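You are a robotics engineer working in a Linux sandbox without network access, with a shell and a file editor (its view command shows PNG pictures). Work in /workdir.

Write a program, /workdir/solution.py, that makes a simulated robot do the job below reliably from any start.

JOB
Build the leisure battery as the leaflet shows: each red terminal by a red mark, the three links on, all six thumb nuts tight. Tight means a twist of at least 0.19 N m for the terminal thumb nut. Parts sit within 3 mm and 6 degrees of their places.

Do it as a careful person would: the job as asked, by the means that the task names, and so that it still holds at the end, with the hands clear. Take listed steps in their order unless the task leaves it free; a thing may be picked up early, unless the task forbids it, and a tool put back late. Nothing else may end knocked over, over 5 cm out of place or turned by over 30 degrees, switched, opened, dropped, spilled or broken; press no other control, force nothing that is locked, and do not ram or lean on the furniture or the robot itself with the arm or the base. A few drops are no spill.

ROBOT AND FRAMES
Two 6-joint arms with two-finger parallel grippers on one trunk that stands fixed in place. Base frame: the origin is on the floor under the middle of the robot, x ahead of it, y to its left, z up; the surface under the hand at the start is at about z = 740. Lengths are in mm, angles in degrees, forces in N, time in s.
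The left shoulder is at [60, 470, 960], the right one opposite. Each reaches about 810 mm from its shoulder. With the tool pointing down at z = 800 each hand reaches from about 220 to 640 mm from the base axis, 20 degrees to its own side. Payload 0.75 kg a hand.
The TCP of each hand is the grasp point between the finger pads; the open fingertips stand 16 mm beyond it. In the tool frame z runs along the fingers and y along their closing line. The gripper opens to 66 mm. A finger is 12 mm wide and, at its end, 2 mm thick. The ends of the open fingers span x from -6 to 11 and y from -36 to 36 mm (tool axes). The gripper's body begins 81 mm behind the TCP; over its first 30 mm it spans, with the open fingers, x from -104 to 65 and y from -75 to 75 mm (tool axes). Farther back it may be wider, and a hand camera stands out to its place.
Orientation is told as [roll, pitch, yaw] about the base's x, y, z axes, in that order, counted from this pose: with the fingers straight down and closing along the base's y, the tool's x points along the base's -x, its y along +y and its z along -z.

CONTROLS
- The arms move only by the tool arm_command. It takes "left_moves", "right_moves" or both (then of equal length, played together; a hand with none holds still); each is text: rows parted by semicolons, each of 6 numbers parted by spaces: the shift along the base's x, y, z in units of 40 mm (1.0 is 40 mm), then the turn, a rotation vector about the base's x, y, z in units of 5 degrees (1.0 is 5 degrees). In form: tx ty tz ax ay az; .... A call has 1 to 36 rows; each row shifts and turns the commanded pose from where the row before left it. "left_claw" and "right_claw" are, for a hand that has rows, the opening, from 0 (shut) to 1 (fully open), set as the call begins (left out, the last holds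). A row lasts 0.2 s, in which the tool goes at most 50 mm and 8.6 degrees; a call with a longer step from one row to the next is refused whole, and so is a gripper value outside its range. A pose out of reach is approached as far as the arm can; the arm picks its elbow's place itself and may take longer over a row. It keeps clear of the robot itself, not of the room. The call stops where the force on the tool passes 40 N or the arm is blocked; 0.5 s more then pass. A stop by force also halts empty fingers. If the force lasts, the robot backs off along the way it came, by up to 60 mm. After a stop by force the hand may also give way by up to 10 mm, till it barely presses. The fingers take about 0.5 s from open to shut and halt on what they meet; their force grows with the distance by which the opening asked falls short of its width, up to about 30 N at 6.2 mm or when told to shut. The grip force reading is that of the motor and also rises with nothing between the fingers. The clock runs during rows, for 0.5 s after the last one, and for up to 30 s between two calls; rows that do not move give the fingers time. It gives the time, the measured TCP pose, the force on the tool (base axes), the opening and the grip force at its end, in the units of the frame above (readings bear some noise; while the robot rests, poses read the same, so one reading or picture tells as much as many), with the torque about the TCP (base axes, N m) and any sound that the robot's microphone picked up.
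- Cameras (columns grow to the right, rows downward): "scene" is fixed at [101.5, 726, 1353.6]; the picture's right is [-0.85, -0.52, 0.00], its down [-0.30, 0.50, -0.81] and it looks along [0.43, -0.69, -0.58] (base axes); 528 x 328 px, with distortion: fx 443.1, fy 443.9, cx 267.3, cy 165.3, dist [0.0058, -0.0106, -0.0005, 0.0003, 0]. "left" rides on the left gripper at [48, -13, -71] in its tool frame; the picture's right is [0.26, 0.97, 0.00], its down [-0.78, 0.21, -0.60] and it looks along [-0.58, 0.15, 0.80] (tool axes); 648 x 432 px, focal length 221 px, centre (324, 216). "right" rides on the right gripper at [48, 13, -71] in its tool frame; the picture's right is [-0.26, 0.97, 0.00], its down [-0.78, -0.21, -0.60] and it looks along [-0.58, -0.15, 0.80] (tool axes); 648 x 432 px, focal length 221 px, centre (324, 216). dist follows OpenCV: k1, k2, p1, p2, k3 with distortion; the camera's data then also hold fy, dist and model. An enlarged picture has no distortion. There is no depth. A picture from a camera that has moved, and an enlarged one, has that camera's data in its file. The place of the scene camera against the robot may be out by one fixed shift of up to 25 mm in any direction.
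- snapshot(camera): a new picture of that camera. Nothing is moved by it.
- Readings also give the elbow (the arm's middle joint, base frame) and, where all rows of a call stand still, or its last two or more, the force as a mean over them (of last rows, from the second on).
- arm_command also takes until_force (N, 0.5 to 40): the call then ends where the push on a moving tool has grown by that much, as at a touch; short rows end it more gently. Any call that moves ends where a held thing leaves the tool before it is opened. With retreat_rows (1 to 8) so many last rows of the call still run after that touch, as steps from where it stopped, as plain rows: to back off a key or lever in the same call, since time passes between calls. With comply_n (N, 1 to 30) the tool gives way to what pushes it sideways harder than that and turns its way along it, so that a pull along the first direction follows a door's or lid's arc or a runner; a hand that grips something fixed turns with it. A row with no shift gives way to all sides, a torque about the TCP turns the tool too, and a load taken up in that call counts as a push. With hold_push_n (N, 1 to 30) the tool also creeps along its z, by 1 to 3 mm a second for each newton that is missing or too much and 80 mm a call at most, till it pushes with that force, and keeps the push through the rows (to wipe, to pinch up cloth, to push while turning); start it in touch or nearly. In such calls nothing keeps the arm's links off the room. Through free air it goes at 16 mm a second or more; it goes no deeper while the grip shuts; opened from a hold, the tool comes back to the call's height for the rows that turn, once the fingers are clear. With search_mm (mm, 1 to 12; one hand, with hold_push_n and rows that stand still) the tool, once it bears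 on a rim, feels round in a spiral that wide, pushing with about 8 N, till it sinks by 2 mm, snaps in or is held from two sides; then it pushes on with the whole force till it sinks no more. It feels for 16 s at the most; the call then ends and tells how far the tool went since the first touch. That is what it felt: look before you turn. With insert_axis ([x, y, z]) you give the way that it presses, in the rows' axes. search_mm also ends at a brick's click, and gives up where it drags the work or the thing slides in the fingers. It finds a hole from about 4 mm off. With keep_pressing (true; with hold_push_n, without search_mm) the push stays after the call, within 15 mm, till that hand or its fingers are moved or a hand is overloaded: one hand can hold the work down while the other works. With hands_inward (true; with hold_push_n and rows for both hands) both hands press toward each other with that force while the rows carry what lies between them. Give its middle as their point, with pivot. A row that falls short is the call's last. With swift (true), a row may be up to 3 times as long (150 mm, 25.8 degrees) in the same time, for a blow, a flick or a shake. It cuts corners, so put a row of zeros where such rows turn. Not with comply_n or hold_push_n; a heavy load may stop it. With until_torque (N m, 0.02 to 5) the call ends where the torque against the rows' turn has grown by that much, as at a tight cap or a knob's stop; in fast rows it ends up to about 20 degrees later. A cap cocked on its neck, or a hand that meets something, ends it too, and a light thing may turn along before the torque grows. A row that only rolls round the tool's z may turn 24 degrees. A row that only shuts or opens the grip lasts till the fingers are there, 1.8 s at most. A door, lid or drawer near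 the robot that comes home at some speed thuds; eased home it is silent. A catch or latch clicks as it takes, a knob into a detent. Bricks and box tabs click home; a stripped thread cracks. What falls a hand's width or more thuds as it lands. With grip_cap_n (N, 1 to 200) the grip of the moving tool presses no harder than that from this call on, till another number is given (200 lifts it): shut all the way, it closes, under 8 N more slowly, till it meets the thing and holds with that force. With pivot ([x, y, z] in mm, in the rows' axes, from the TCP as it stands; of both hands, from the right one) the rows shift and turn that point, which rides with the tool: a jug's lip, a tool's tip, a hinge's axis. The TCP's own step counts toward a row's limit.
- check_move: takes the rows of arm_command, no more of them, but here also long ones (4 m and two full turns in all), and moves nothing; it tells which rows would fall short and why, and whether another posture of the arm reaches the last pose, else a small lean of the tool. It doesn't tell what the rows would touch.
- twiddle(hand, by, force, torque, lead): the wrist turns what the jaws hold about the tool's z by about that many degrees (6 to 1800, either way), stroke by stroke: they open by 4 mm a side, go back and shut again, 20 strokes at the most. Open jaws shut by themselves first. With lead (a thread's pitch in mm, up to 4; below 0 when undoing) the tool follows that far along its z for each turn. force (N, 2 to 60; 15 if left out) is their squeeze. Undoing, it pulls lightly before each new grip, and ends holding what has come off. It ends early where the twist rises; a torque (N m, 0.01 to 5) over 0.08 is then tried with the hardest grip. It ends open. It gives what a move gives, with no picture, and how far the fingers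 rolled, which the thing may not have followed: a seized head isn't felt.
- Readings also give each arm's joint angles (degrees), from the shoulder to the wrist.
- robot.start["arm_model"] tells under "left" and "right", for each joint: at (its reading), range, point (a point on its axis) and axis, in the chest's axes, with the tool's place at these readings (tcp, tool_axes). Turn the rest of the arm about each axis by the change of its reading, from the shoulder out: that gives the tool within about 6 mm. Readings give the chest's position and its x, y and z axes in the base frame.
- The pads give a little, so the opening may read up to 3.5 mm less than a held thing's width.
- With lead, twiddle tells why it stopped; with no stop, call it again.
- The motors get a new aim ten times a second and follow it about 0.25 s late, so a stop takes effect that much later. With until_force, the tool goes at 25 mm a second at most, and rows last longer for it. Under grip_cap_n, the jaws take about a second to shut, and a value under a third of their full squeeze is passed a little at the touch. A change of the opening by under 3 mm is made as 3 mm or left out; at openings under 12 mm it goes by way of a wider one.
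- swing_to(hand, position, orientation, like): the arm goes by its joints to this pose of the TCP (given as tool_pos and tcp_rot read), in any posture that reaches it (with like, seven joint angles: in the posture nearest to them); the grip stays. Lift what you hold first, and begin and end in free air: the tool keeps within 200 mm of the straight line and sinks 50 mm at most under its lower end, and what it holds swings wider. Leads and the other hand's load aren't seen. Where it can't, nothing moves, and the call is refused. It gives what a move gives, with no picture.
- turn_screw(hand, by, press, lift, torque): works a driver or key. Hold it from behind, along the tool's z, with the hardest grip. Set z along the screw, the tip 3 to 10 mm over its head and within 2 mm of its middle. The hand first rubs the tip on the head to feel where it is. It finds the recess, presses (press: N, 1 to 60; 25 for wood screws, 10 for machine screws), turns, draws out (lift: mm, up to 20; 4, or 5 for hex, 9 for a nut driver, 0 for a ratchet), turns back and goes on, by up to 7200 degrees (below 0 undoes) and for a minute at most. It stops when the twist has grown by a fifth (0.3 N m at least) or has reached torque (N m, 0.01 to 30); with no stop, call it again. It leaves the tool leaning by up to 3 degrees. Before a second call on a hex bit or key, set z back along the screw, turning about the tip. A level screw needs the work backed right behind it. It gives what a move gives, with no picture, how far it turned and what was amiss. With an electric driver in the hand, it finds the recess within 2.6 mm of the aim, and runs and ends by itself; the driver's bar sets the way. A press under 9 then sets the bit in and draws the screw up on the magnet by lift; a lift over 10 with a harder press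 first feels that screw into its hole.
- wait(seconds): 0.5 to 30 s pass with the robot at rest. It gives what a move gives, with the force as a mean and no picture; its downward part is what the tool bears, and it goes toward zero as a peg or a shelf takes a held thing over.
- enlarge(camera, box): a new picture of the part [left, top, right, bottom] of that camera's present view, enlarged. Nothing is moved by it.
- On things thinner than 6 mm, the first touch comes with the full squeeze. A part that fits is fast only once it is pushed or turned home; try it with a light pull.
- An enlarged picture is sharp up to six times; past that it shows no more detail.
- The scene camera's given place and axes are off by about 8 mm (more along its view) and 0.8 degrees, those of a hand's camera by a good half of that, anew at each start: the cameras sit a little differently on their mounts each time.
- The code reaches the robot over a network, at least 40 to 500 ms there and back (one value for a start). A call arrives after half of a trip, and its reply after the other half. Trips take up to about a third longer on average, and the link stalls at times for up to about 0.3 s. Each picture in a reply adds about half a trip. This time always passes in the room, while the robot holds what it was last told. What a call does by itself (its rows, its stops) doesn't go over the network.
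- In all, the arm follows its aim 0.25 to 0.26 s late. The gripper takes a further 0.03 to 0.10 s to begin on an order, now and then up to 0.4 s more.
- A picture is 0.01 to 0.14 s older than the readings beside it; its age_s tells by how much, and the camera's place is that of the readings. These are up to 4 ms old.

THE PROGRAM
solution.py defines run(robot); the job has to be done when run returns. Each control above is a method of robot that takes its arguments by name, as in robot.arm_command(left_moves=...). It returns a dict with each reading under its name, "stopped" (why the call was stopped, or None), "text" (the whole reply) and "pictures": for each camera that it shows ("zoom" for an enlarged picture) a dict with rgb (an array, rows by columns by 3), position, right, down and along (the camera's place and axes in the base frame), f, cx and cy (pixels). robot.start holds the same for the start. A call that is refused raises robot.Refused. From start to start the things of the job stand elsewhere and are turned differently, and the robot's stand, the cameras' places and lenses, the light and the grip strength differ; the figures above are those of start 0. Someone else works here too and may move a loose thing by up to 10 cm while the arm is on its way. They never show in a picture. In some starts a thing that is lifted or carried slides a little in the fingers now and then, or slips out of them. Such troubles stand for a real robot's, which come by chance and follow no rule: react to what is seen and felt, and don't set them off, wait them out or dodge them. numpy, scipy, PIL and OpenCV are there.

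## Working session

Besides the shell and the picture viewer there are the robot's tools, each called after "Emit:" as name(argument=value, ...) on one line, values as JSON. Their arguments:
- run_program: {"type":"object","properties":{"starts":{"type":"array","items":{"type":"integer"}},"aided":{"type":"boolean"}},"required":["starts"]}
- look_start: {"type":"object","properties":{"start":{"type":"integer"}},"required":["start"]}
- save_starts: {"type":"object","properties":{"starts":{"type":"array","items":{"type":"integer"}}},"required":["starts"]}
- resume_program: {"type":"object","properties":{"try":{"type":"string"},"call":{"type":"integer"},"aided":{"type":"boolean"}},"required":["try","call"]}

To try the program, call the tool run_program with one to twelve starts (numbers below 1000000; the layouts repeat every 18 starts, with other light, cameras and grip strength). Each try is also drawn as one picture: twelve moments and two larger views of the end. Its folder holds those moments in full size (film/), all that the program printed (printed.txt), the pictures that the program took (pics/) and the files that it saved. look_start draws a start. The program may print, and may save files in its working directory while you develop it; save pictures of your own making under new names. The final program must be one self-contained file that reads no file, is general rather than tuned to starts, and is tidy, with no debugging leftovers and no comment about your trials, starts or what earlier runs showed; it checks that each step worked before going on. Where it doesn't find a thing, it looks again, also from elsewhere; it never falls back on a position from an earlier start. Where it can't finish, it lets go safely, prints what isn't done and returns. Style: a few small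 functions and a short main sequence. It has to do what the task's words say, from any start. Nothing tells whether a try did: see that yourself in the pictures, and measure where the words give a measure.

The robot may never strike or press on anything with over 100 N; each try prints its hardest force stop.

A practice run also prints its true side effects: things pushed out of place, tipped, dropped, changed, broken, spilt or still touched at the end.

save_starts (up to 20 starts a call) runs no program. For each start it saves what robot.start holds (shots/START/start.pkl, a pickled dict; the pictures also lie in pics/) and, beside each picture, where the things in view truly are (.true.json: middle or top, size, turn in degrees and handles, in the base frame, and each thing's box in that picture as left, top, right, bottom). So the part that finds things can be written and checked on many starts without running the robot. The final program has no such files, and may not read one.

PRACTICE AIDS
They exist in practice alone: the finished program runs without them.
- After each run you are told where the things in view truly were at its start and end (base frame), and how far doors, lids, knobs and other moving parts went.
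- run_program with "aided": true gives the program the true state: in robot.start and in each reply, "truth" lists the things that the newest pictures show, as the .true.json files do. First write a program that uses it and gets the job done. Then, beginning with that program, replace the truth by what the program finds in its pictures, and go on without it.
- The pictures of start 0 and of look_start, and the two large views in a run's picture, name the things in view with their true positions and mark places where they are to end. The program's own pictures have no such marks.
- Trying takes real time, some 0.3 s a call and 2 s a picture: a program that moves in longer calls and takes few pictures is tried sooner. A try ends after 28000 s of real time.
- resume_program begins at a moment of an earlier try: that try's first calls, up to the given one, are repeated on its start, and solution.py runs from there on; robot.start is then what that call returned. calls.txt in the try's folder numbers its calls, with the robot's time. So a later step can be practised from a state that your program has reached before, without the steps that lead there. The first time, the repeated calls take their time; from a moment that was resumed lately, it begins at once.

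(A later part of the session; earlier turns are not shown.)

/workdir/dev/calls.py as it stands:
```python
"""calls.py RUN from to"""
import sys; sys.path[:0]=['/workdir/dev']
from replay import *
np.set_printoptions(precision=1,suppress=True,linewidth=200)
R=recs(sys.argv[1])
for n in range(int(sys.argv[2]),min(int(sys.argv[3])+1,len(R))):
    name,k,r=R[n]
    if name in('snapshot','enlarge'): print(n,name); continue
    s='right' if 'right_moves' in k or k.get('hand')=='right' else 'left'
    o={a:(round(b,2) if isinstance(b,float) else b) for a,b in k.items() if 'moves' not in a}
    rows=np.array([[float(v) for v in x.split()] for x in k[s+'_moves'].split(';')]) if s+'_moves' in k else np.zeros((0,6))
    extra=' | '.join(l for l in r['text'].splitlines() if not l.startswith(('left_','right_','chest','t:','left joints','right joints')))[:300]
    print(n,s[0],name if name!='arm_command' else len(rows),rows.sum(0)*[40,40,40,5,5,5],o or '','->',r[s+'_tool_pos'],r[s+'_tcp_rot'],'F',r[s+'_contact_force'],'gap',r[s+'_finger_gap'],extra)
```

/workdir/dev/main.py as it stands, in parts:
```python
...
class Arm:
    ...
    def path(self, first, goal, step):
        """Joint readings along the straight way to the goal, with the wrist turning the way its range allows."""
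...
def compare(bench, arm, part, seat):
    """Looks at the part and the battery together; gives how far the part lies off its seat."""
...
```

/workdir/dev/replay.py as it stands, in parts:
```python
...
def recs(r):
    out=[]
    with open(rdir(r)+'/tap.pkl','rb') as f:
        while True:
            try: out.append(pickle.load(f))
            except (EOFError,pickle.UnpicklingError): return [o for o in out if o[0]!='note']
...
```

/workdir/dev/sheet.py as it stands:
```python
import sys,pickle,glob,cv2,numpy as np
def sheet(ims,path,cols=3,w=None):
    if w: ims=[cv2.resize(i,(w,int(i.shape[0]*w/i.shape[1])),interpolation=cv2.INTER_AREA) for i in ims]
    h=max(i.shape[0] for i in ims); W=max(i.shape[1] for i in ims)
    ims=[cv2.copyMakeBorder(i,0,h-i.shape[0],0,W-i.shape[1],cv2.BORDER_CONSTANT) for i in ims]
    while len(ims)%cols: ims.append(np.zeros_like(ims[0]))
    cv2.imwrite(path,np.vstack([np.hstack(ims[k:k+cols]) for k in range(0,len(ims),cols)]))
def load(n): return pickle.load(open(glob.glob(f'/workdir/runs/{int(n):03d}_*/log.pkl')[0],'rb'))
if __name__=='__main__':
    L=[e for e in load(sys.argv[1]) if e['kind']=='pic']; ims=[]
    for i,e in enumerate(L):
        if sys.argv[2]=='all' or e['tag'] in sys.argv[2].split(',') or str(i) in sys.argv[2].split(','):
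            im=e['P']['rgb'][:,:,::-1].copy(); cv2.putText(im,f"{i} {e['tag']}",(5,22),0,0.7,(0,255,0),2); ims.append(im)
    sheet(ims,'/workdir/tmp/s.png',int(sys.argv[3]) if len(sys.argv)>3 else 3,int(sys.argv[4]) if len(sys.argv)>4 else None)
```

View /workdir/tmp/s.png

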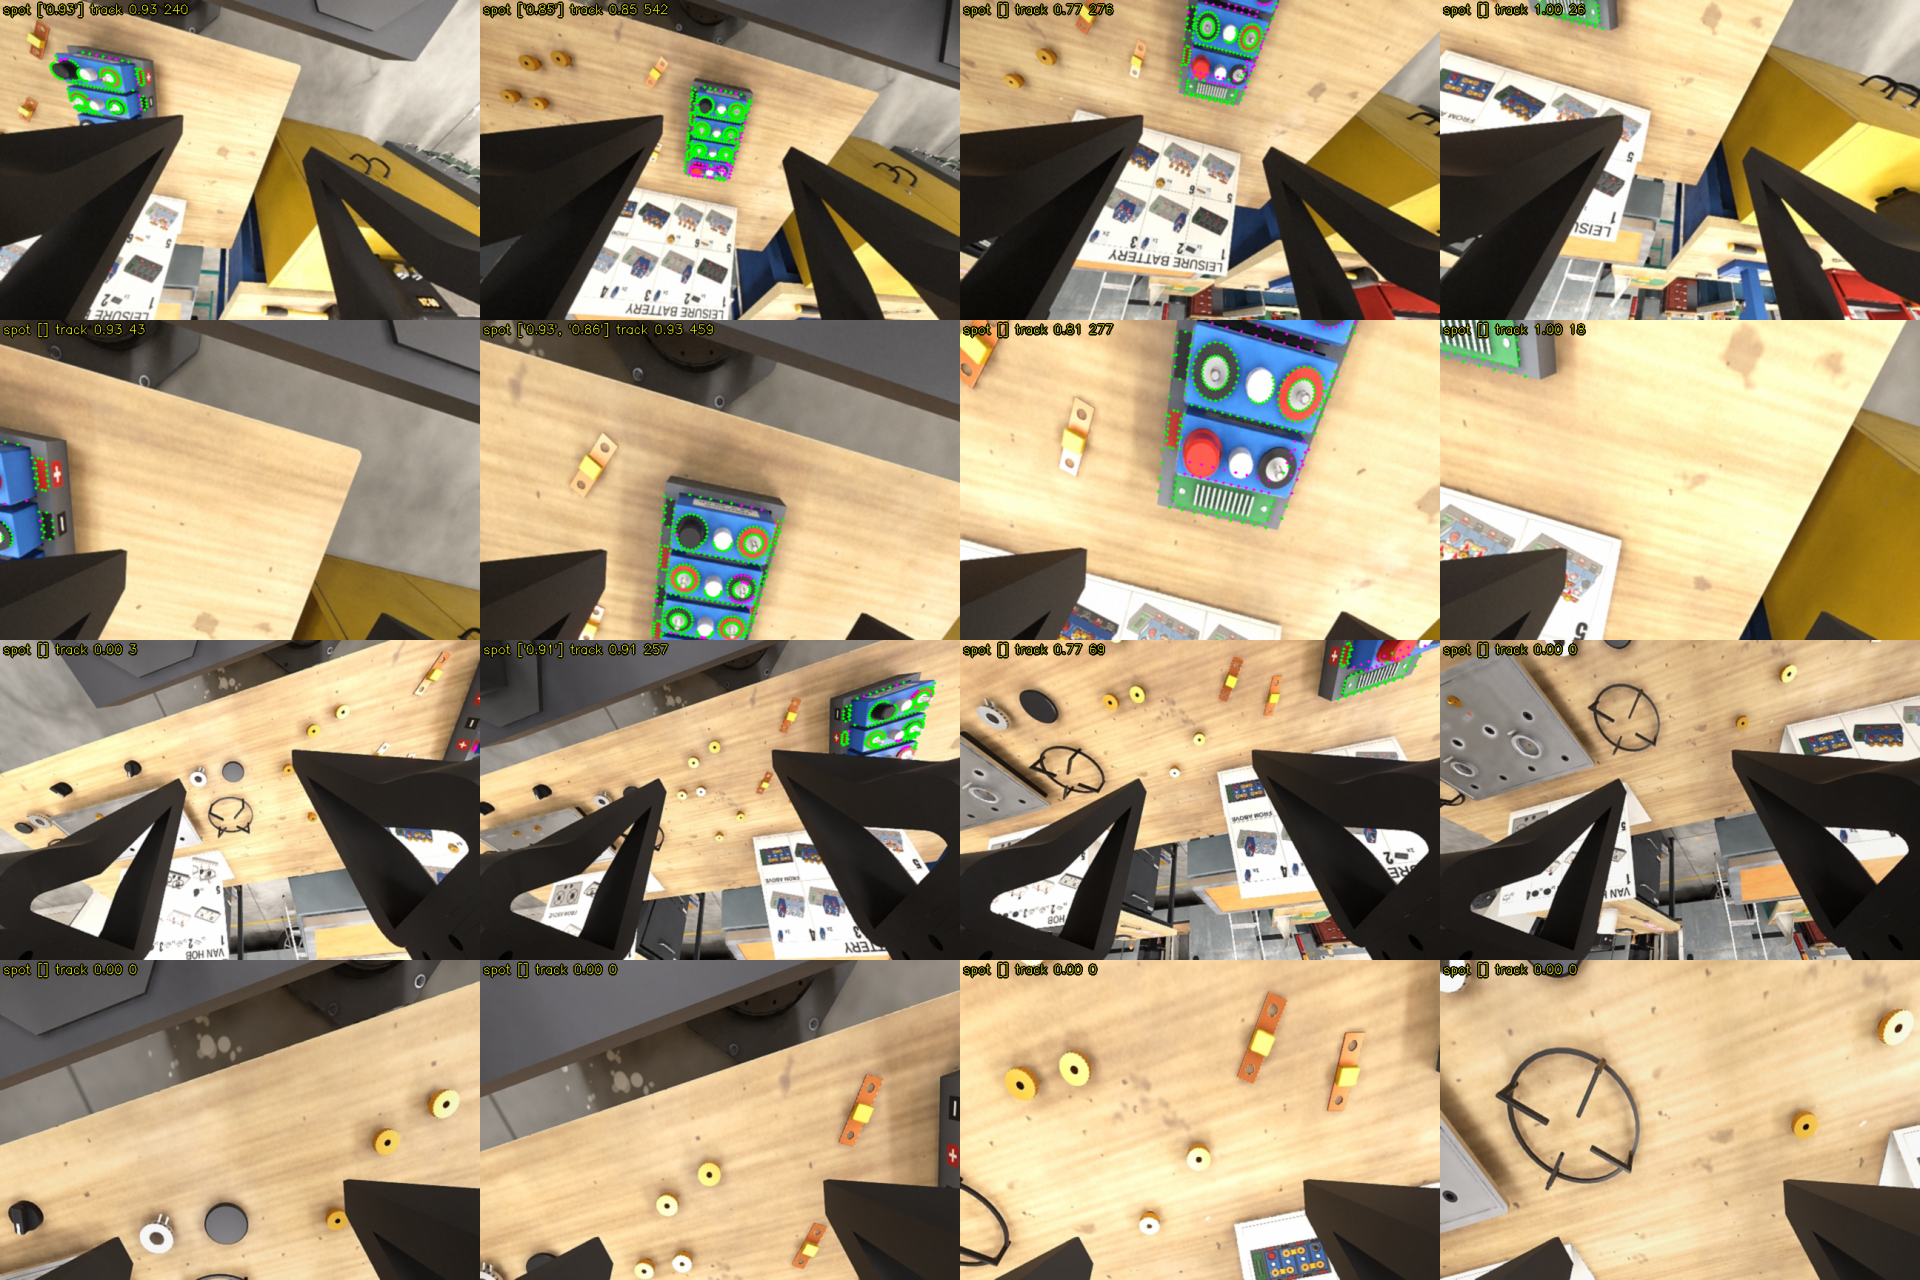

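Emit:
run_program(starts=[2,4,5,7,11,14,17], aided=true)

```text
start 2: the program ran to its end; ended at 1878 s after 1065 calls; force stops 1, the hardest at 46 N; side effects: none; picture: runs/029_start2/film.png
truly, at the start (base frame, mm): cell case middle [426.0, -2.0, 764.0], turned -90.0 degrees; minus end cell middle [509.0, 176.0, 791.0], turned -32.0 degrees; link cell middle [273.0, 38.0, 789.0], turned 143.0 degrees; link cell middle [288.0, 178.0, 789.0], turned 163.0 degrees; plus end cell middle [483.0, 302.0, 791.0], turned 156.0 degrees; copper cell link middle [306.0, -222.0, 746.0], turned -138.0 degrees; copper cell link middle [444.0, -203.0, 746.0], turned 150.0 degrees; copper cell link middle [519.0, -192.0, 746.0], turned 56.0 degrees; terminal thumb nut middle [271.0, -391.0, 751.0], turned 85.0 degrees; terminal thumb nut middle [373.0, -287.0, 751.0], turned -157.0 degrees; terminal thumb nut middle [437.0, -424.0, 751.0], turned -141.0 degrees; terminal thumb nut middle [440.0, -325.0, 751.0], turned -158.0 degrees; terminal thumb nut middle [494.0, -338.0, 751.0], turned 117.0 degrees; terminal thumb nut middle [610.0, -171.0, 751.0], turned -25.0 degrees; large burner lid middle [330.0, -490.0, 747.0], turned -90.0 degrees; pan support middle [465.0, -540.0, 764.0], turned -95.0 degrees
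truly, at the end (base frame, mm): cell case middle [429.0, 220.0, 764.0], turned -93.0 degrees; minus end cell middle [434.0, 307.0, 798.0], turned -93.0 degrees; link cell middle [431.0, 262.0, 796.0], turned 87.0 degrees; link cell middle [428.0, 216.0, 796.0], turned -93.0 degrees; plus end cell middle [426.0, 170.0, 798.0], turned 87.0 degrees; copper cell link middle [461.0, 282.0, 837.0], turned 88.0 degrees; copper cell link middle [403.0, 239.0, 837.0], turned 88.0 degrees; copper cell link middle [455.0, 191.0, 837.0], turned -91.0 degrees; terminal thumb nut middle [400.0, 218.0, 845.0], turned -103.0 degrees; terminal thumb nut middle [462.0, 305.0, 845.0], turned -90.0 degrees; terminal thumb nut middle [454.0, 169.0, 845.0], turned 33.0 degrees; terminal thumb nut middle [403.0, 263.0, 845.0], turned 26.0 degrees; terminal thumb nut middle [456.0, 214.0, 845.0], turned -63.0 degrees; terminal thumb nut middle [459.0, 260.0, 845.0], turned 163.0 degrees; large burner lid middle [330.0, -490.0, 747.0], turned -90.0 degrees; small burner crown middle [316.0, -577.0, 750.0], turned -130.0 degrees
Looking again: the plus cell slipped out of the fingers
Looking again: the plus cell slipped out of the fingers
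The battery is built.

start 4: the program ran to its end; ended at 461 s after 251 calls; force stops 0; side effects: none; picture: runs/029_start4/film.png
truly, at the start (base frame, mm): cell case middle [429.0, 86.0, 764.0], turned -110.0 degrees; minus end cell middle [350.0, 428.0, 791.0], turned -45.0 degrees; link cell middle [258.0, 37.0, 789.0], turned 114.0 degrees; link cell middle [308.0, 295.0, 789.0], turned 160.0 degrees; plus end cell middle [511.0, 351.0, 791.0], turned 67.0 degrees; copper cell link middle [253.0, -87.0, 746.0], turned -165.0 degrees; copper cell link middle [406.0, -136.0, 746.0], turned -74.0 degrees; copper cell link middle [469.0, -113.0, 746.0], turned -106.0 degrees; terminal thumb nut middle [263.0, -326.0, 751.0], turned 103.0 degrees; terminal thumb nut middle [342.0, -78.0, 751.0], turned 75.0 degrees; terminal thumb nut middle [432.0, -273.0, 751.0], turned -113.0 degrees; terminal thumb nut middle [388.0, -210.0, 751.0], turned -66.0 degrees; terminal thumb nut middle [351.0, -270.0, 751.0], turned -120.0 degrees; terminal thumb nut middle [524.0, -137.0, 751.0], turned 23.0 degrees; large burner lid middle [330.0, -390.0, 747.0], turned -90.0 degrees; pan support middle [465.0, -440.0, 764.0], turned -95.0 degrees
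truly, at the end (base frame, mm): cell case middle [448.0, 202.0, 764.0], turned -111.0 degrees; minus end cell middle [397.0, 379.0, 760.0], turned 109.0 degrees; link cell middle [258.0, 37.0, 789.0], turned 114.0 degrees; link cell middle [308.0, 295.0, 789.0], turned 160.0 degrees; plus end cell middle [511.0, 351.0, 791.0], turned 67.0 degrees; copper cell link middle [253.0, -87.0, 746.0], turned -165.0 degrees; copper cell link middle [406.0, -136.0, 746.0], turned -74.0 degrees; copper cell link middle [469.0, -113.0, 746.0], turned -106.0 degrees; terminal thumb nut middle [263.0, -326.0, 751.0], turned 103.0 degrees; terminal thumb nut middle [342.0, -78.0, 751.0], turned 75.0 degrees; terminal thumb nut middle [432.0, -273.0, 751.0], turned -113.0 degrees; terminal thumb nut middle [388.0, -210.0, 751.0], turned -66.0 degrees; terminal thumb nut middle [351.0, -270.0, 751.0], turned -120.0 degrees; large burner lid middle [330.0, -390.0, 747.0], turned -90.0 degrees; small burner crown middle [316.0, -477.0, 750.0], turned -130.0 degrees; pan support middle [465.0, -440.0, 764.0], turned -95.0 degrees
Looking again: the minus cell slipped out of the fingers
Looking again: no loose minus cell is to be seen
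Looking again: no loose minus cell is to be seen
Looking again: no loose minus cell is to be seen
Not done: minus cell, link cell, link cell, plus cell, link, link, link, nut, nut, nut, nut, nut, nut

start 5: the program ran to its end; ended at 1634 s after 877 calls; force stops 0; side effects: none; picture: runs/029_start5/film.png
truly, at the start (base frame, mm): cell case middle [500.0, 233.0, 764.0], turned -78.0 degrees; minus end cell middle [430.0, 565.0, 791.0], turned -95.0 degrees; link cell middle [342.0, 462.0, 789.0], turned -118.0 degrees; link cell middle [341.0, 284.0, 789.0], turned -36.0 degrees; plus end cell middle [603.0, 540.0, 791.0], turned -11.0 degrees; copper cell link middle [349.0, 178.0, 746.0], turned -52.0 degrees; copper cell link middle [479.0, 47.0, 746.0], turned -95.0 degrees; copper cell link middle [545.0, 8.0, 746.0], turned -105.0 degrees; terminal thumb nut middle [267.0, -125.0, 751.0], turned -123.0 degrees; terminal thumb nut middle [333.0, -85.0, 751.0], turned -7.0 degrees; terminal thumb nut middle [363.0, 5.0, 751.0], turned -109.0 degrees; terminal thumb nut middle [415.0, -13.0, 751.0], turned -55.0 degrees; terminal thumb nut middle [525.0, -141.0, 751.0], turned 28.0 degrees; terminal thumb nut middle [488.0, -23.0, 751.0], turned 12.0 degrees; large burner lid middle [380.0, -240.0, 747.0], turned -90.0 degrees; small burner crown middle [366.0, -327.0, 750.0], turned -130.0 degrees
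truly, at the end (base frame, mm): cell case middle [472.0, 250.0, 764.0], turned -81.0 degrees; minus end cell middle [457.0, 335.0, 798.0], turned -81.0 degrees; link cell middle [472.0, 245.0, 796.0], turned -81.0 degrees; link cell middle [465.0, 290.0, 796.0], turned 99.0 degrees; plus end cell middle [479.0, 200.0, 798.0], turned 99.0 degrees; copper cell link middle [442.0, 262.0, 837.0], turned -81.0 degrees; copper cell link middle [490.0, 316.0, 837.0], turned -80.0 degrees; copper cell link middle [503.0, 226.0, 837.0], turned -80.0 degrees; terminal thumb nut middle [445.0, 240.0, 845.0], turned -59.0 degrees; terminal thumb nut middle [437.0, 285.0, 845.0], turned 168.0 degrees; terminal thumb nut middle [485.0, 339.0, 845.0], turned 82.0 degrees; terminal thumb nut middle [493.0, 294.0, 845.0], turned 138.0 degrees; terminal thumb nut middle [507.0, 204.0, 845.0], turned -149.0 degrees; terminal thumb nut middle [500.0, 249.0, 845.0], turned -164.0 degrees; small burner crown middle [366.0, -327.0, 750.0], turned -130.0 degrees; large burner lid middle [380.0, -240.0, 747.0], turned -90.0 degrees
Looking again: the link is not where it was
The battery is built.

start 7: the program ran to its end; ended at 187 s after 114 calls; force stops 0; side effects: none; picture: runs/029_start7/film.png
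truly, at the start (base frame, mm): cell case middle [491.0, 62.0, 764.0], turned 99.0 degrees; minus end cell middle [390.0, 352.0, 791.0], turned -22.0 degrees; link cell middle [297.0, 10.0, 789.0], turned -162.0 degrees; link cell middle [286.0, 247.0, 789.0], turned -146.0 degrees; plus end cell middle [534.0, 344.0, 791.0], turned 166.0 degrees; copper cell link middle [368.0, -152.0, 746.0], turned 86.0 degrees; copper cell link middle [421.0, -116.0, 746.0], turned 100.0 degrees; copper cell link middle [528.0, -148.0, 746.0], turned -87.0 degrees; terminal thumb nut middle [419.0, -291.0, 751.0], turned 128.0 degrees; terminal thumb nut middle [317.0, -185.0, 751.0], turned -33.0 degrees; terminal thumb nut middle [453.0, -353.0, 751.0], turned 43.0 degrees; terminal thumb nut middle [470.0, -233.0, 751.0], turned 162.0 degrees; terminal thumb nut middle [596.0, -241.0, 751.0], turned -106.0 degrees; terminal thumb nut middle [520.0, -218.0, 751.0], turned -63.0 degrees; large burner lid middle [380.0, -440.0, 747.0], turned -90.0 degrees
truly, at the end (base frame, mm): cell case middle [491.0, 62.0, 764.0], turned 99.0 degrees; minus end cell middle [390.0, 352.0, 791.0], turned -22.0 degrees; link cell middle [297.0, 10.0, 789.0], turned -162.0 degrees; link cell middle [286.0, 247.0, 789.0], turned -146.0 degrees; plus end cell middle [534.0, 344.0, 791.0], turned 166.0 degrees; copper cell link middle [368.0, -152.0, 746.0], turned 86.0 degrees; copper cell link middle [421.0, -116.0, 746.0], turned 100.0 degrees; copper cell link middle [528.0, -148.0, 746.0], turned -87.0 degrees; terminal thumb nut middle [419.0, -291.0, 751.0], turned 128.0 degrees; terminal thumb nut middle [317.0, -185.0, 751.0], turned -33.0 degrees; terminal thumb nut middle [453.0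, -353.0, 751.0], turned 43.0 degrees; terminal thumb nut middle [470.0, -233.0, 751.0], turned 162.0 degrees; terminal thumb nut middle [596.0, -241.0, 751.0], turned -106.0 degrees; terminal thumb nut middle [520.0, -218.0, 751.0], turned -63.0 degrees; large burner lid middle [380.0, -440.0, 747.0], turned -90.0 degrees; small burner crown middle [366.0, -527.0, 750.0], turned -130.0 degrees
Looking again: the case or a cell stays out of reach
Looking again: the case or a cell stays out of reach
Looking again: the case or a cell stays out of reach
Looking again: the case or a cell stays out of reach
Not done: minus cell, link cell, link cell, plus cell, link, link, link, nut, nut, nut, nut, nut, nut

start 11: the program ran to its end; ended at 230 s after 159 calls; force stops 0; side effects: none; picture: runs/029_start11/film.png
truly, at the start (base frame, mm): cell case middle [387.0, -23.0, 764.0], turned -84.0 degrees; minus end cell middle [330.0, 251.0, 791.0], turned 14.0 degrees; link cell middle [198.0, -75.0, 789.0], turned 0.0 degrees; link cell middle [535.0, 261.0, 789.0], turned 111.0 degrees; plus end cell middle [528.0, 357.0, 791.0], turned 103.0 degrees; copper cell link middle [258.0, -89.0, 746.0], turned 55.0 degrees; copper cell link middle [363.0, -220.0, 746.0], turned -79.0 degrees; copper cell link middle [455.0, -188.0, 746.0], turned 41.0 degrees; terminal thumb nut middle [321.0, -422.0, 751.0], turned 171.0 degrees; terminal thumb nut middle [207.0, -298.0, 751.0], turned -9.0 degrees; terminal thumb nut middle [277.0, -274.0, 751.0], turned 136.0 degrees; terminal thumb nut middle [312.0, -222.0, 751.0], turned 150.0 degrees; terminal thumb nut middle [496.0, -343.0, 751.0], turned -142.0 degrees; terminal thumb nut middle [327.0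, -322.0, 751.0], turned 10.0 degrees; pan support middle [415.0, -540.0, 764.0], turned -95.0 degrees; large burner lid middle [280.0, -490.0, 747.0], turned -90.0 degrees
truly, at the end (base frame, mm): cell case middle [387.0, -23.0, 764.0], turned -84.0 degrees; minus end cell middle [330.0, 251.0, 791.0], turned 14.0 degrees; link cell middle [198.0, -75.0, 789.0], turned 0.0 degrees; link cell middle [535.0, 261.0, 789.0], turned 111.0 degrees; plus end cell middle [528.0, 357.0, 791.0], turned 103.0 degrees; copper cell link middle [258.0, -89.0, 746.0], turned 55.0 degrees; copper cell link middle [363.0, -220.0, 746.0], turned -79.0 degrees; copper cell link middle [455.0, -188.0, 746.0], turned 41.0 degrees; terminal thumb nut middle [321.0, -422.0, 751.0], turned 171.0 degrees; terminal thumb nut middle [207.0, -298.0, 751.0], turned -9.0 degrees; terminal thumb nut middle [277.0, -274.0, 751.0], turned 136.0 degrees; terminal thumb nut middle [312.0, -222.0, 751.0], turned 150.0 degrees; terminal thumb nut middle [496.0, -343.0, 751.0], turned -142.0 degrees; terminal thumb nut middle [327.0, -322.0, 751.0], turned 10.0 degrees; large burner lid middle [280.0, -490.0, 747.0], turned -90.0 degrees; pan support middle [415.0, -540.0, 764.0], turned -95.0 degrees
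truly, parts that move: radio tuning knob turns from 0 (shut) to 270 (open) degrees: 0 at the start, 0 to 0 on the way, 0 at the end
Looking again: the fingers missed the link cell
Looking again: the fingers missed the link cell
Looking again: the fingers missed the link cell
Looking again: the fingers missed the link cell
Not done: minus cell, link cell, link cell, plus cell, link, link, link, nut, nut, nut, nut, nut, nut

start 14: the program ran to its end; ended at 2006 s after 1054 calls; force stops 2, the hardest at 43 N; side effects: none; picture: runs/029_start14/film.png
truly, at the start (base frame, mm): cell case middle [380.0, 122.0, 764.0], turned 4.0 degrees; minus end cell middle [355.0, 566.0, 791.0], turned -87.0 degrees; link cell middle [363.0, 472.0, 789.0], turned -61.0 degrees; link cell middle [337.0, 304.0, 789.0], turned 175.0 degrees; plus end cell middle [493.0, 266.0, 791.0], turned -152.0 degrees; copper cell link middle [312.0, 3.0, 746.0], turned -104.0 degrees; copper cell link middle [410.0, 0.0, 746.0], turned -89.0 degrees; copper cell link middle [509.0, -8.0, 746.0], turned -145.0 degrees; terminal thumb nut middle [357.0, -139.0, 751.0], turned 21.0 degrees; terminal thumb nut middle [298.0, -84.0, 751.0], turned 30.0 degrees; terminal thumb nut middle [340.0, -200.0, 751.0], turned 2.0 degrees; terminal thumb nut middle [396.0, -66.0, 751.0], turned -128.0 degrees; terminal thumb nut middle [487.0, -83.0, 751.0], turned 155.0 degrees; terminal thumb nut middle [549.0, -115.0, 751.0], turned 18.0 degrees; large burner lid middle [330.0, -290.0, 747.0], turned -90.0 degrees; pan support middle [465.0, -340.0, 764.0], turned -95.0 degrees
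truly, at the end (base frame, mm): cell case middle [382.0, 121.0, 764.0], turned 5.0 degrees; minus end cell middle [296.0, 114.0, 798.0], turned 5.0 degrees; link cell middle [342.0, 118.0, 796.0], turned -176.0 degrees; link cell middle [388.0, 122.0, 796.0], turned 4.0 degrees; plus end cell middle [433.0, 126.0, 798.0], turned -175.0 degrees; copper cell link middle [317.0, 144.0, 837.0], turned 2.0 degrees; copper cell link middle [367.0, 92.0, 837.0], turned 2.0 degrees; copper cell link middle [408.0, 151.0, 837.0], turned 3.0 degrees; terminal thumb nut middle [344.0, 90.0, 845.0], turned 171.0 degrees; terminal thumb nut middle [294.0, 142.0, 845.0], turned -171.0 degrees; terminal thumb nut middle [386.0, 150.0, 845.0], turned -21.0 degrees; terminal thumb nut middle [340.0, 146.0, 845.0], turned 39.0 degrees; terminal thumb nut middle [390.0, 94.0, 845.0], turned -36.0 degrees; terminal thumb nut middle [430.0, 153.0, 845.0], turned -133.0 degrees; small burner crown middle [316.0, -376.0, 750.0], turned -130.0 degrees; large burner lid middle [330.0, -290.0, 747.0], turned -90.0 degrees
Looking again: the case is not where it was
Looking again: the fingers missed the nut
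The battery is built.

start 17: the program ran to its end; ended at 869 s after 534 calls; force stops 0; side effects: none; picture: runs/029_start17/film.png
truly, at the start (base frame, mm): cell case middle [345.0, 160.0, 764.0], turned -176.0 degrees; minus end cell middle [390.0, 469.0, 791.0], turned -139.0 degrees; link cell middle [488.0, 302.0, 789.0], turned -37.0 degrees; link cell middle [325.0, 293.0, 789.0], turned 150.0 degrees; plus end cell middle [522.0, 464.0, 791.0], turned 0.0 degrees; copper cell link middle [232.0, 20.0, 746.0], turned 78.0 degrees; copper cell link middle [316.0, 51.0, 746.0], turned 167.0 degrees; copper cell link middle [450.0, 38.0, 746.0], turned -75.0 degrees; terminal thumb nut middle [223.0, -65.0, 751.0], turned -41.0 degrees; terminal thumb nut middle [348.0, -122.0, 751.0], turned -161.0 degrees; terminal thumb nut middle [422.0, -191.0, 751.0], turned -57.0 degrees; terminal thumb nut middle [328.0, -54.0, 751.0], turned -96.0 degrees; terminal thumb nut middle [511.0, -124.0, 751.0], turned -163.0 degrees; terminal thumb nut middle [413.0, -38.0, 751.0], turned -167.0 degrees; battery leaflet middle [652.0, 108.0, 873.0], turned -90.0 degrees; large burner lid middle [330.0, -340.0, 747.0], turned -90.0 degrees
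truly, at the end (base frame, mm): cell case middle [345.0, 158.0, 764.0], turned -176.0 degrees; minus end cell middle [433.0, 163.0, 798.0], turned -176.0 degrees; link cell middle [488.0, 302.0, 789.0], turned -37.0 degrees; link cell middle [310.0, 309.0, 789.0], turned 148.0 degrees; plus end cell middle [522.0, 464.0, 791.0], turned 0.0 degrees; copper cell link middle [232.0, 20.0, 746.0], turned 78.0 degrees; copper cell link middle [316.0, 51.0, 746.0], turned 167.0 degrees; copper cell link middle [450.0, 38.0, 746.0], turned -75.0 degrees; terminal thumb nut middle [223.0, -65.0, 751.0], turned -41.0 degrees; terminal thumb nut middle [348.0, -122.0, 751.0], turned -161.0 degrees; terminal thumb nut middle [422.0, -191.0, 751.0], turned -57.0 degrees; terminal thumb nut middle [328.0, -54.0, 751.0], turned -96.0 degrees; terminal thumb nut middle [511.0, -124.0, 751.0], turned -163.0 degrees; terminal thumb nut middle [413.0, -38.0, 751.0], turned -167.0 degrees; small burner crown middle [316.0, -427.0, 750.0], turned -130.0 degrees; large burner lid middle [330.0, -340.0, 747.0], turned -90.0 degrees
Looking again: the link cell does not go into its bay
Looking again: the link cell does not go into its bay
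Looking again: the link cell does not go into its bay
Looking again: the link cell does not go into its bay
Not done: link cell, link cell, plus cell, link, link, link, nut, nut, nut, nut, nut, nut
```

```bash
cd /workdir; tail -4 tmp/mon.txt; for s in 2 4; do echo == $s; grep -E "TROUBLE|grasp|STOP" runs/029_start$s/dbg.txt | cut -c1-150 | head -14; done; cat > dev/tr.py <<'E'
"""tr.py RUN from to name : true place of the named things over the calls"""
import sys; sys.path[:0]=['/workdir/dev']
from replay import *
R=recs(sys.argv[1]); last=None
for n in range(int(sys.argv[2]),int(sys.argv[3])+1):
    T=[(t['centre'],t['yaw'],t['tilt']) for t in R[n][2].get('truth',[]) if sys.argv[4] in t['name']]
    if T!=last: print(n,R[n][0],R[n][2].get('t'),T); last=T
E
```

```text
== 2
36 grasp minus cell 39.80 27.90 [ 0.6 -0.8  1.8]
47 grasp plus cell 15.60 28.30 [-0.3 -0.   0.4]
62 grasp minus cell 15.60 28.10 [ 0.  -0.7 -1.1]
81 grasp case 4.30 28.30 [-4.4 -0.7 -2.8]
92 grasp minus cell 15.60 27.90 [ 0.2  0.1 -1. ]
121 grasp link cell 15.60 28.00 [-0.8 -0.2  0.4]
150 grasp link cell 15.60 28.20 [-0.5 -0.4  0.5]
182 grasp plus cell 15.60 28.20 [-0.1 -0.7  1. ]
184 STOP left [325.5 301.7 931.4] stopped in row 4 (left hand): the held thing left the tool; the commanded pose is now the 
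184 TROUBLE 10 the plus cell slipped out of the fingers
224 grasp plus cell 15.60 28.20 [-1.3  2.3  0.8]
225 STOP left [334.6 304.3 870.4] stopped in row 3 (left hand): the held thing left the tool; the commanded pose is now the 
225 TROUBLE 10 the plus cell slipped out of the fingers
265 grasp plus cell 15.60 28.10 [-2.5  2.1  3.7]
== 4
37 grasp case 4.30 28.30 [-0.5 -0.6  1.9]
48 grasp minus cell 15.70 28.30 [0.5 0.2 0.3]
49 STOP left [363.6 429.2 871.1] stopped in row 3 (left hand): the held thing left the tool; the commanded pose is now the 
49 TROUBLE 13 the minus cell slipped out of the fingers
117 TROUBLE 13 no loose minus cell is to be seen
183 TROUBLE 13 no loose minus cell is to be seen
249 TROUBLE 13 no loose minus cell is to be seentail: cannot open 'tmp/mon.txt' for reading: No such file or directory
```

```bash
cd /workdir; python3 dev/calls.py 29_4 45 50 | cut -c1-420; python3 dev/tr.py 29_4 44 56 minus;  python3 dev/calls.py 29_2 181 185 | cut -c1-420; python3 dev/calls.py 29_2 222 226 | cut -c1-420;  python3 dev/calls.py 29_2 263 268 | cut -c1-420; python3 dev/tr.py 29_2 176 270 plus; python3 dev/tr.py 29_2 36 75 plus; grep -E " put |compare" runs/029_start2/dbg.txt | head -30 | cut -c1-200
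```

```text
45 l 2 [  1.3  -0.5 -19.8   0.7  -1.3  -0.9] {'left_claw': 0.52} -> [353.1, 430.2, 864.1] [-0.6, 1.1, 47.6] F [1.1, 0.0, 2.6] gap 34.3 
46 enlarge
47 l 4 [ -2.   -0.6 -24.1   0.2   0.3   0.7]  -> [350.9, 429.4, 840.0] [-0.1, 1.0, 47.8] F [1.3, -0.8, 1.8] gap 34.3 
48 l 2 [0. 0. 0. 0. 0. 0.] {'left_claw': 0.0} -> [350.9, 429.4, 839.6] [-0.2, 0.9, 47.8] F [1.0, 0.7, 7.7] gap 15.7 
49 l 3 [13.9 -2.2 39.8 -0.6 -3.6 -0.1]  -> [359.3, 427.5, 870.3] [-1.8, 0.0, 47.8] F [0.2, -0.3, 0.7] gap 0.0 stopped in row 3 (left hand): the held thing left the tool; the commanded pose is now the measured one
50 l 2 [0. 0. 0. 0. 0. 0.] {'left_claw': 0.52} -> [359.3, 428.0, 870.3] [-1.7, -0.2, 48.0] F [-0.4, -0.1, -0.3] gap 34.0 
44 enlarge None [([350.0, 428.0, 791.0], -45.0, 0)]
49 arm_command 81.9 [([397.0, 379.0, 760.0], 109.0, 90)]
181 l 2 [ 4.5  0.6 -0.1 -0.5 -0.3  0.1]  -> [318.3, 300.0, 840.3] [0.5, 1.4, 102.5] F [-2.2, 0.9, 0.5] gap 33.5 
182 l 2 [0. 0. 0. 0. 0. 0.] {'left_claw': 0.0} -> [318.4, 299.9, 840.3] [0.6, 1.6, 102.5] F [-1.1, 1.2, 2.9] gap 15.6 
183 l 4 [10.  -6.7 40.1 -1.9 -2.9 -0.1]  -> [322.8, 297.9, 867.3] [-0.3, 2.5, 102.3] F [0.5, -0.1, -9.5] gap 15.6 
184 l 36 [ 107.6 -142.8  102.9    4.    -4.1  -99.1]  -> [324.1, 297.0, 932.2] [-1.0, 3.2, 102.1] F [-0.3, -0.4, 1.0] gap 0.0 stopped in row 4 (left hand): the held thing left the tool; the commanded pose is now the measured one
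185 l 2 [0. 0. 0. 0. 0. 0.] {'left_claw': 0.52} -> [323.8, 296.5, 932.1] [-0.9, 3.3, 102.0] F [0.2, -0.9, -1.3] gap 33.9 
222 l 2 [ 1.5  1.7  3.7 -1.3 -1.2  0.1]  -> [329.3, 301.8, 842.1] [-0.6, 1.7, 81.8] F [3.9, -2.8, -1.6] gap 33.9 
223 l 2 [-4.3  1.3 -6.6  1.   1.9 -0.2]  -> [325.2, 303.8, 840.5] [0.7, 1.4, 81.8] F [-1.3, 0.3, 0.7] gap 33.9 
224 l 2 [0. 0. 0. 0. 0. 0.] {'left_claw': 0.0} -> [325.7, 304.0, 840.3] [0.7, 1.3, 81.8] F [0.3, 0.7, 0.3] gap 15.6 
225 l 3 [12.  -7.6 40.4 -2.1 -3.4 -0.1]  -> [333.8, 299.9, 871.1] [-1.6, 2.3, 81.6] F [1.2, -0.1, 0.0] gap 0.0 stopped in row 3 (left hand): the held thing left the tool; the commanded pose is now the measured one
226 l 2 [0. 0. 0. 0. 0. 0.] {'left_claw': 0.52} -> [333.4, 299.5, 871.1] [-1.5, 2.5, 81.6] F [-1.3, 1.8, -0.7] gap 33.9 
263 l 2 [ 7.3 -8.4 12.4 -1.8 -3.  -0.5]  -> [331.5, 296.2, 845.4] [-1.0, 1.8, 78.7] F [0.5, -0.1, -2.8] gap 33.9 
264 l 2 [ -9.7   9.6 -16.3   1.9   3.2   0.5]  -> [328.4, 301.3, 839.0] [0.1, 1.6, 79.2] F [0.5, -0.7, 2.3] gap 33.9 
265 l 2 [0. 0. 0. 0. 0. 0.] {'left_claw': 0.0} -> [327.5, 302.0, 837.6] [0.6, 1.4, 79.3] F [0.0, 0.0, 1.4] gap 15.6 
266 l 4 [13.  -8.2 41.4 -2.2 -3.4 -0.1]  -> [333.5, 298.0, 865.3] [-0.7, 2.1, 79.1] F [0.1, -1.2, -9.6] gap 15.6 
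267 l 32 [  96.3 -142.7  101.6    3.8   -2.7  -75.7]  -> [434.5, 152.7, 969.0] [-1.3, -0.8, 3.8] F [-5.7, 5.3, -7.7] gap 15.6 
268 l 4 [  4.7   1.6 -69.3   0.    2.2   0.7]  -> [438.2, 152.3, 903.4] [-1.1, 1.0, 4.1] F [-3.1, 2.2, -4.2] gap 15.6 
176 arm_command 274.6 [([319.0, 300.0, 791.0], -172.0, 0)]
182 arm_command 281.2 [([319.0, 300.0, 791.0], -173.0, 0)]
183 arm_command 282.8 [([325.0, 297.0, 818.0], -173.0, 1)]
184 arm_command 284.9 [([329.0, 302.0, 791.0], 167.0, 0)]
224 arm_command 360.1 [([326.0, 303.0, 791.0], 167.0, 0)]
225 arm_command 362.0 [([330.0, 299.0, 791.0], 164.0, 0)]
265 arm_command 441.2 [([327.0, 300.0, 791.0], 164.0, 0)]
266 arm_command 442.8 [([334.0, 295.0, 818.0], 164.0, 2)]
267 arm_command 450.0 [([433.0, 154.0, 922.0], 90.0, 2)]
268 arm_command 451.6 [([435.0, 153.0, 856.0], 90.0, 0)]
270 arm_command 453.8 [([435.0, 169.0, 852.0], 90.0, 6)]
36 arm_command 61.2 [([483.0, 302.0, 791.0], 156.0, 0)]
48 arm_command 78.4 [([488.0, 301.0, 818.0], 156.0, 1)]
49 arm_command 82.9 [([322.0, 296.0, 816.0], -174.0, 0)]
50 arm_command 84.1 [([320.0, 298.0, 808.0], -173.0, 1)]
51 enlarge None [([320.0, 298.0, 807.0], -173.0, 1)]
52 arm_command 86.0 [([323.0, 297.0, 796.0], -173.0, 1)]
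53 arm_command 87.6 [([319.0, 300.0, 791.0], -173.0, 0)]
54 arm_command 89.0 [([320.0, 300.0, 791.0], -172.0, 1)]
55 arm_command 90.6 [([319.0, 300.0, 791.0], -172.0, 0)]
51 put 0.91 81 [-0.3  0.8 -0.3] 0.29
67 put 0.87 86 [-0.7 -0.4  0.3] 0.88
96 compare 0.94 79 1.00 102 err [13.9 -2.4 59.4] [-0.7  0.2  0.1] case [ 3.1 -2.4  1. ] hold [  1.   -0.4 101.9]
98 compare 0.96 77 1.00 96 err [ 1.2 -5.  52.4] [-2.9  5.1 -0. ] case [-0.3  0.1  0. ] hold [  1.   -0.4 101.9]
111 compare 0.95 75 1.00 55 err [ 0.1  1.1 -0.1] [ 0.3  0.4 -0.1] case [ 0.2 -0.2 -0.4] hold [ 2.7  0.3 97. ]
114 compare 0.96 110 0.92 63 err [ 0.2  1.2 -0.1] [ 0.2  0.4 -0.1] case [ 0.2 -0.   0.7] hold [ -8.8  -1.2 123.3]
125 compare 0.97 101 0.89 195 err [-20.5   1.   60.5] [-0.6  0.9 -0.4] case [ 0.9 -0.1 -1.7] hold [  1.8   0.1 100.7]
127 compare 0.98 101 0.90 157 err [ 0.6  5.  53.8] [ 3.  -5.8  0.3] case [-0.3 -0.2 -0.3] hold [  1.7   0.1 100.7]
139 compare 0.98 105 0.85 110 err [ 0.4 -1.1  0.5] [-0.6 -0.5  0. ] case [-0.6  0.1 -0.5] hold [ 3.4  1.3 97. ]
142 compare 1.00 141 0.94 124 err [ 1.4 -0.8  0.4] [-0.4 -0.2  0. ] case [0.2 0.1 0.3] hold [ -0.3   3.9 126.2]
155 compare 0.98 102 0.84 321 err [23.7  0.2 55.8] [ 0.7  0.4 -0.2] case [-1.7  6.9 -0.2] hold [  2.9   0.4 103. ]
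158 compare 0.98 101 0.89 301 err [ 3.3 -3.7 52.4] [-2.6  4.9 -0.1] case [-0.4  0.1 -0.3] hold [  2.8   0.5 103. ]
171 compare 0.98 104 0.88 148 err [-1.2  1.8 -0.3] [1.2 1.2 0. ] case [-1.1 -1.2 -0.5] hold [ 4.   3.  97.3]
174 compare 0.97 146 0.87 179 err [-1.   1.5 -0.1] [1.  1.1 0.1] case [0.1 0.8 0.1] hold [  0.9  -2.3 125.5]
269 compare 0.96 79 0.88 373 err [-18.1   0.1  58.1] [-0.2 -0.1  0. ] case [0.2 1.8 0.1] hold [ 3.7 -0.4 97.5]
272 compare 0.93 83 0.90 350 err [-4.1  3.6 51.3] [ 2.6 -4.8 -0.3] case [-0.1  0.1 -0.2] hold [ 3.7 -0.4 97.5]
286 compare 0.94 84 0.91 148 err [-0.  -1.1  0.2] [-0.6 -0.3 -0.1] case [ 0.1 -0.7 -0.6] hold [ 4.1  0.6 96.7]
289 compare 0.97 120 0.95 223 err [ 0.8 -0.7 -0. ] [-0.4 -0.3 -0.1] case [-0.   0.8  0.8] hold [  6.8   0.1 140.7]
302 put 0.95 58 [ 1.1 -0.7  0.2] 1.47
323 compare 0.95 57 0.86 181 err [-1.6  3.5 32.5] [ 0.8  1.7 -0.2] case [-0.2 -4.4  0. ] hold [ 2.1  0.2 16.8]
326 compare 0.91 58 0.91 187 err [-1.2 -1.5 16.9] [0.1 0.3 0.2] case [-0.   0.  -0.2] hold [ 2.1  0.2 16.9]
335 compare 0.77 53 0.80 173 err [0.  0.1 0.3] [-0.3 -3.6 -0.8] case [-0.8 -0.1  0.7] hold [ 1.6  0.2 16.9]
338 compare 0.88 67 0.91 233 err [-1.  -0.   1.5] [-0.  -3.2 -0.6] case [ 1.2 -0.4 -0.3] hold [ 0.7  1.  46.4]
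352 put 0.86 37 [-1.  -0.5  1. ] 2.45
373 compare 0.93 57 0.83 204 err [-4.6 -0.8 32.9] [-2.7 -0.1  0.1] case [-5.2  3.  -0.8] hold [ 0.6  0.3 18.1]
375 compare 0.93 59 0.82 169 err [ 0.8  0.4 17.4] [ 1.   0.2 -0.3] case [-0.4  0.4 -0.3] hold [ 0.5  0.4 18.4]
383 compare 0.77 52 0.78 152 err [0.2 0.9 1. ] [ 0.6  2.2 -0.5] case [-0.1 -0.5  0.2] hold [ 0.7  0.2 17.7]
386 compare 0.91 66 0.89 271 err [0.5 1.3 0.7] [ 0.1  2.3 -0.1] case [0.3 0.7 0. ] hold [ 0.5  1.8 50.5]
401 put 0.91 57 [0.4 1.  0.1] 0.54
420 compare 0.95 56 0.85 131 err [-2.   4.7 32.5] [ 1.1  1.5 -0.3] case [-4.3 -3.  -0.9] hold [ 2.   0.1 16.7]
```

```bash
cd /workdir; grep -v reach runs/029_start7/dbg.txt | cut -c1-420 | head -3; grep -v reach runs/029_start11/dbg.txt | cut -c1-420 | head -12;  python3 dev/calls.py 29_11 33 42 | cut -c1-300; grep -v reach runs/029_start17/dbg.txt | cut -c1-200 | sed -n 14,50p
```

```text
28 survey 1 16 case 484 62 99; link cell 277 247 -145; nut 413 -291 1; nut 447 -353 1; nut 310 -184 1; plus cell 524 346 166; nut 513 -218 1; nut 464 -232 1; link 361 -153 87; link cell 290 10 -161; link 415 -116 100; minus cell 379 354 -22; nut 589 -241 1; link 522 -148 92; [ 0.7 -0.   0.2 -1.2  3.2  1.8] [ 0.5 -0.2  0.4 -1.3  1.2 -0.9]
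56 survey 2 16 case 483 62 99; link cell 277 249 -146; link cell 290 10 -161; nut 513 -218 0; nut 447 -352 -0; plus cell 524 346 167; minus cell 379 353 -22; nut 310 -184 0; nut 413 -291 -0; nut 589 -240 0; nut 464 -232 -0; link 415 -116 101; link 362 -152 86; link 522 -148 93; [ 0.7 -0.   0.2 -1.2  3.2  1.8] [ 0.5 -0.2  0.4 -1.3  1.2 -0.9]
84 survey 3 16 case 483 63 99; link cell 277 247 -146; nut 464 -233 0; nut 413 -291 -0; plus cell 523 346 166; nut 446 -353 -0; link cell 290 10 -161; nut 310 -185 0; minus cell 379 354 -22; link 362 -153 87; nut 513 -218 -0; link 415 -116 101; nut 589 -240 -0; link 522 -148 93; [ 0.7 -0.   0.2 -1.2  3.2  1.8] [ 0.5 -0.2  0.4 -1.3  1.2 -0.9]
28 survey 1 16 case 386 -25 -85; nut 309 -222 -5; link cell 197 -73 -1; link cell 536 258 111; nut 492 -347 -5; plus cell 529 355 103; nut 274 -274 -5; nut 202 -297 1; nut 315 -422 -5; link 360 -221 100; link 453 -191 39; nut 323 -323 -4; link 257 -88 55; minus cell 331 250 14; [ 0.1 -0.1  0.1 -1.3 -0.5  1.5] [-2.2 -0.3 -0.2  4.3  2.5  2.6]
28 carry link cell right 0.00 [197.  -72.7] [216. -12.]
31 locate link cell 0.85 148 [0.7 0.3 0.6] [-0.2 -0.4]
34 locate link cell 0.90 134 [ 0.2  0.3 -0.1] [-0.1 -0.2]
38 grasp link cell 33.90 0.00 [ -0.7   0.3 -12.9]
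38 TROUBLE 13 the fingers missed the link cell
68 survey 2 16 case 386 -24 -85; plus cell 529 355 103; link cell 536 258 111; minus cell 331 250 14; nut 492 -347 -0; nut 309 -222 -0; nut 323 -322 0; link 360 -221 99; link cell 197 -73 -1; nut 314 -422 0; nut 272 -274 0; nut 201 -296 0; link 453 -191 40; link 257 -88 55; [ 0.1 -0.1  0.1 -1.3 -0.5  1.5] [-2.2 -0.3 -0.2  4.3  2.5  2.6]
68 carry link cell right 0.00 [196.9 -72.9] [216. -12.]
71 locate link cell 0.99 148 [0.5 0.9 0.4] [-0.5  0.1]
73 locate link cell 0.98 132 [ 0.5 -0.  -0. ] [-0.2 -0.1]
77 grasp link cell 33.90 0.10 [  1.2  -0.5 -14.3]
77 TROUBLE 13 the fingers missed the link cell
33 r 2 [-4.1  2.6 -1.1 -0.1 -0.5  0.8] {'right_claw': 0.52} -> [194.8, -62.6, 861.2] [-4.5, -0.7, 96.0] F [0.4, -0.6, 1.2] gap 33.9 
34 enlarge
35 r 4 [  0.6  -0.9 -23.3   0.3   0.6   0.2]  -> [195.3, -61.5, 852.7] [-4.6, -1.0, 96.1] F [-0.1, 1.7, 2.0] gap 33.9 right hand out of reach, approached as far as the arm can: row 2 (row 2: the arm would meet the robot's body; short by 8.0 mm and 0.0 degrees)
36 r 3 [  0.1  -1.  -14.1   0.1   0.3   0.1]  -> [194.9, -61.2, 851.9] [-4.6, -1.0, 96.1] F [-0.2, 1.0, 2.7] gap 33.9 right hand out of reach, approached as far as the arm can: row 1 (row 1: the arm would meet the robot's body; short by 6.0 mm and 0.0 degrees)
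37 r 3 [ -0.1  -1.1 -13.3   0.1   0.3   0.2]  -> [194.9, -61.3, 851.7] [-4.6, -0.9, 96.1] F [0.8, 0.3, 2.0] gap 33.9 right hand out of reach, approached as far as the arm can: row 1 (row 1: the arm would meet the robot's body; short by 7.0 mm and 0.0 degrees)
38 r 3 [ -0.1  -1.  -13.1   0.2   0.3   0.2]  -> [194.8, -61.5, 851.5] [-4.6, -0.9, 96.1] F [-0.3, 1.7, 2.1] gap 33.9 right hand out of reach, approached as far as the arm can: row 1 (row 1: the arm would meet the robot's body; short by 7.0 mm and 0.0 degrees)
39 r 2 [0. 0. 0. 0. 0. 0.] {'right_claw': 0.7} -> [195.0, -61.7, 851.1] [-4.6, -0.9, 96.1] F [0.1, 0.6, 2.0] gap 45.8 
40 l 2 [ 2.1  7.4 -6.4  2.   1.5  1.6] {'left_claw': 1.0} -> [299.0, 424.4, 1067.9] [1.9, 0.8, 1.5] F [-0.6, 0.1, 0.3] gap 66.1 
41 r 5 [  2.6   1.5 122.2   1.6  -1.   -1.2]  -> [196.0, -62.4, 960.0] [-4.9, -0.7, 95.4] F [0.2, 0.1, -2.5] gap 45.8 
42 r 15 [ 114.8 -361.9   94.     1.4    1.3  -90.8] {'right_claw': 1.0} -> [308.8, -420.5, 1064.9] [-4.2, -1.8, 4.5] F [-2.8, -0.3, -3.0] gap 66.1 
70 dip 2 -14.86
71 lower [ 0.8  0.6 14.7] [-1.2  1.4 -4.7]
72 lower [0.4 0.5 9.4] [-1.8  0.8 -4.8]
73 lower [-0.6  0.1  5.5] [-0.2 -0.4 -4.3]
74 lower [ 0.7  0.8 -0.2] [-0.7  1.4 -0.1]
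75 lower [ 0.1  1.4 -0.6] [-3.1  2.6  9.7]
76 lower [-2.5  1.7 -0.7] [-4.8  4.  18.1]
77 compare 0.95 78 1.00 60 err [-0.   1.1  0.2] [ 0.1 -1.1 -0.1] case [ 0.3 -0.4 -0.1] hold [  1.   -1.1 100.2]
77 RESULT cell 2
80 compare 0.92 119 0.95 74 err [0.7 1.  0.1] [ 0.2 -0.2  0. ] case [-0.7  0.2  0.3] hold [ -1.8  -1.5 129.8]
80 DONE 12 118.70
80 fetch link cell 5.23 [319.5 295.7]
83 locate link cell 0.99 148 [-1.8  0.5 -0.5] [0.2 0.7]
86 locate link cell 1.00 135 [-0.2 -0.   0.2] [-0. -0.]
88 grasp link cell 15.60 26.40 [-0.3 -0.3  3. ]
92 compare 0.91 97 0.93 201 err [-19.7  -6.7  57.4] [-1.5  1.5 -0.1] case [2.8 4.3 0. ] hold [ 0.8 -1.7 97.6]
95 compare 0.88 102 0.95 155 err [-0.3  2.8 52.7] [ 2.8 -5.6  0.5] case [-0.7  0.7 -0.1] hold [ 0.6 -2.  97.7]
100 dip 0 -2.06
103 compare 0.90 105 0.91 151 err [-1.   2.8 51.2] [-0.2 -0.8  0.8] case [ 0.8 -0.3  0.6] hold [ 0.1 -0.6 97. ]
106 compare 0.92 108 0.95 144 err [ 1.5  4.6 52.3] [ 3.2 -5.3  0.3] case [-0.2  0.3 -0.1] hold [ 0.  -0.4 97.1]
111 dip 1 -1.58
114 compare 0.92 110 0.93 154 err [-0.7  1.6 54.2] [-0.3 -0.3  0.7] case [ 0.6 -0.4  0.2] hold [-0.5 -0.1 97.1]
117 compare 0.93 110 0.94 144 err [ 0.3  3.1 52.3] [ 3.  -5.2  0.1] case [-0.3  0.3 -0.2] hold [-0.5  0.2 97.1]
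121 dip 2 -1.88
124 compare 0.92 111 0.93 156 err [-1.8  1.  52.9] [-0.3 -0.5  0.8] case [ 0.2 -0.2  0. ] hold [-1.   0.3 97.1]
127 compare 0.93 110 0.93 142 err [ 0.4  3.5 55.6] [ 3.3 -4.8  0.4] case [-0.3  0.1  0.1] hold [-0.8 -0.2 97.1]
131 dip 3 -1.94
134 compare 0.94 108 0.90 150 err [-2.7  2.5 52.4] [-0.1  0.1  1. ] case [ 0.4 -0.2  0.3] hold [-1.2 -0.  97.1]
137 compare 0.95 111 0.97 129 err [ 0.7  5.3 52.4] [ 3.2 -5.1  0.3] case [-0.2  0.3 -0.3] hold [-1.5 -0.2 97.2]
141 dip 4 -2.11
145 compare 0.91 110 0.92 177 err [-4.8 -2.7 56.5] [-1.1  0.1  0.1] case [ 0.2 -0.4  0. ] hold [-1.7 -0.2 97.1]
148 compare 0.94 109 0.96 135 err [-0.2  3.8 51.9] [ 3.4 -4.8  0.3] case [-0.4  0.4 -0. ] hold [-1.5 -0.2 97.2]
152 dip 5 -1.88
154 TROUBLE 12 the link cell does not go into its bay
158 put 0.97 110 [1.2 0.  0.2] 1.47
192 survey 2 16 case 341 162 -175; link cell 484 306 -36; link cell 315 299 150; nut 414 -36 0; nut 328 -52 0; nut 512 -120 -0; plus cell 516 469 0; nut 349 -120 0; nut 424 -188 0; link 449 41 106; nu
192 fetch link cell 5.18 [314.9 299.5]
```

```bash
cd /workdir; python3 - <<'E'
import sys,glob,cv2
sys.path.insert(0,'dev')
from sheet import sheet
g=lambda p:sorted(glob.glob(p))
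ims=[cv2.imread(g('runs/029_start7/ov/*map.jpg')[0]),cv2.imread(g('runs/029_start7/film/*')[0]),cv2.imread(g('runs/029_start4/film/*')[-1])]+[cv2.imread(f) for f in g('runs/029_start17/ov/*compare.jpg')[4:10]]
sheet(ims,'tmp/s.png',3,600)
E
```

```text
(no output)
```

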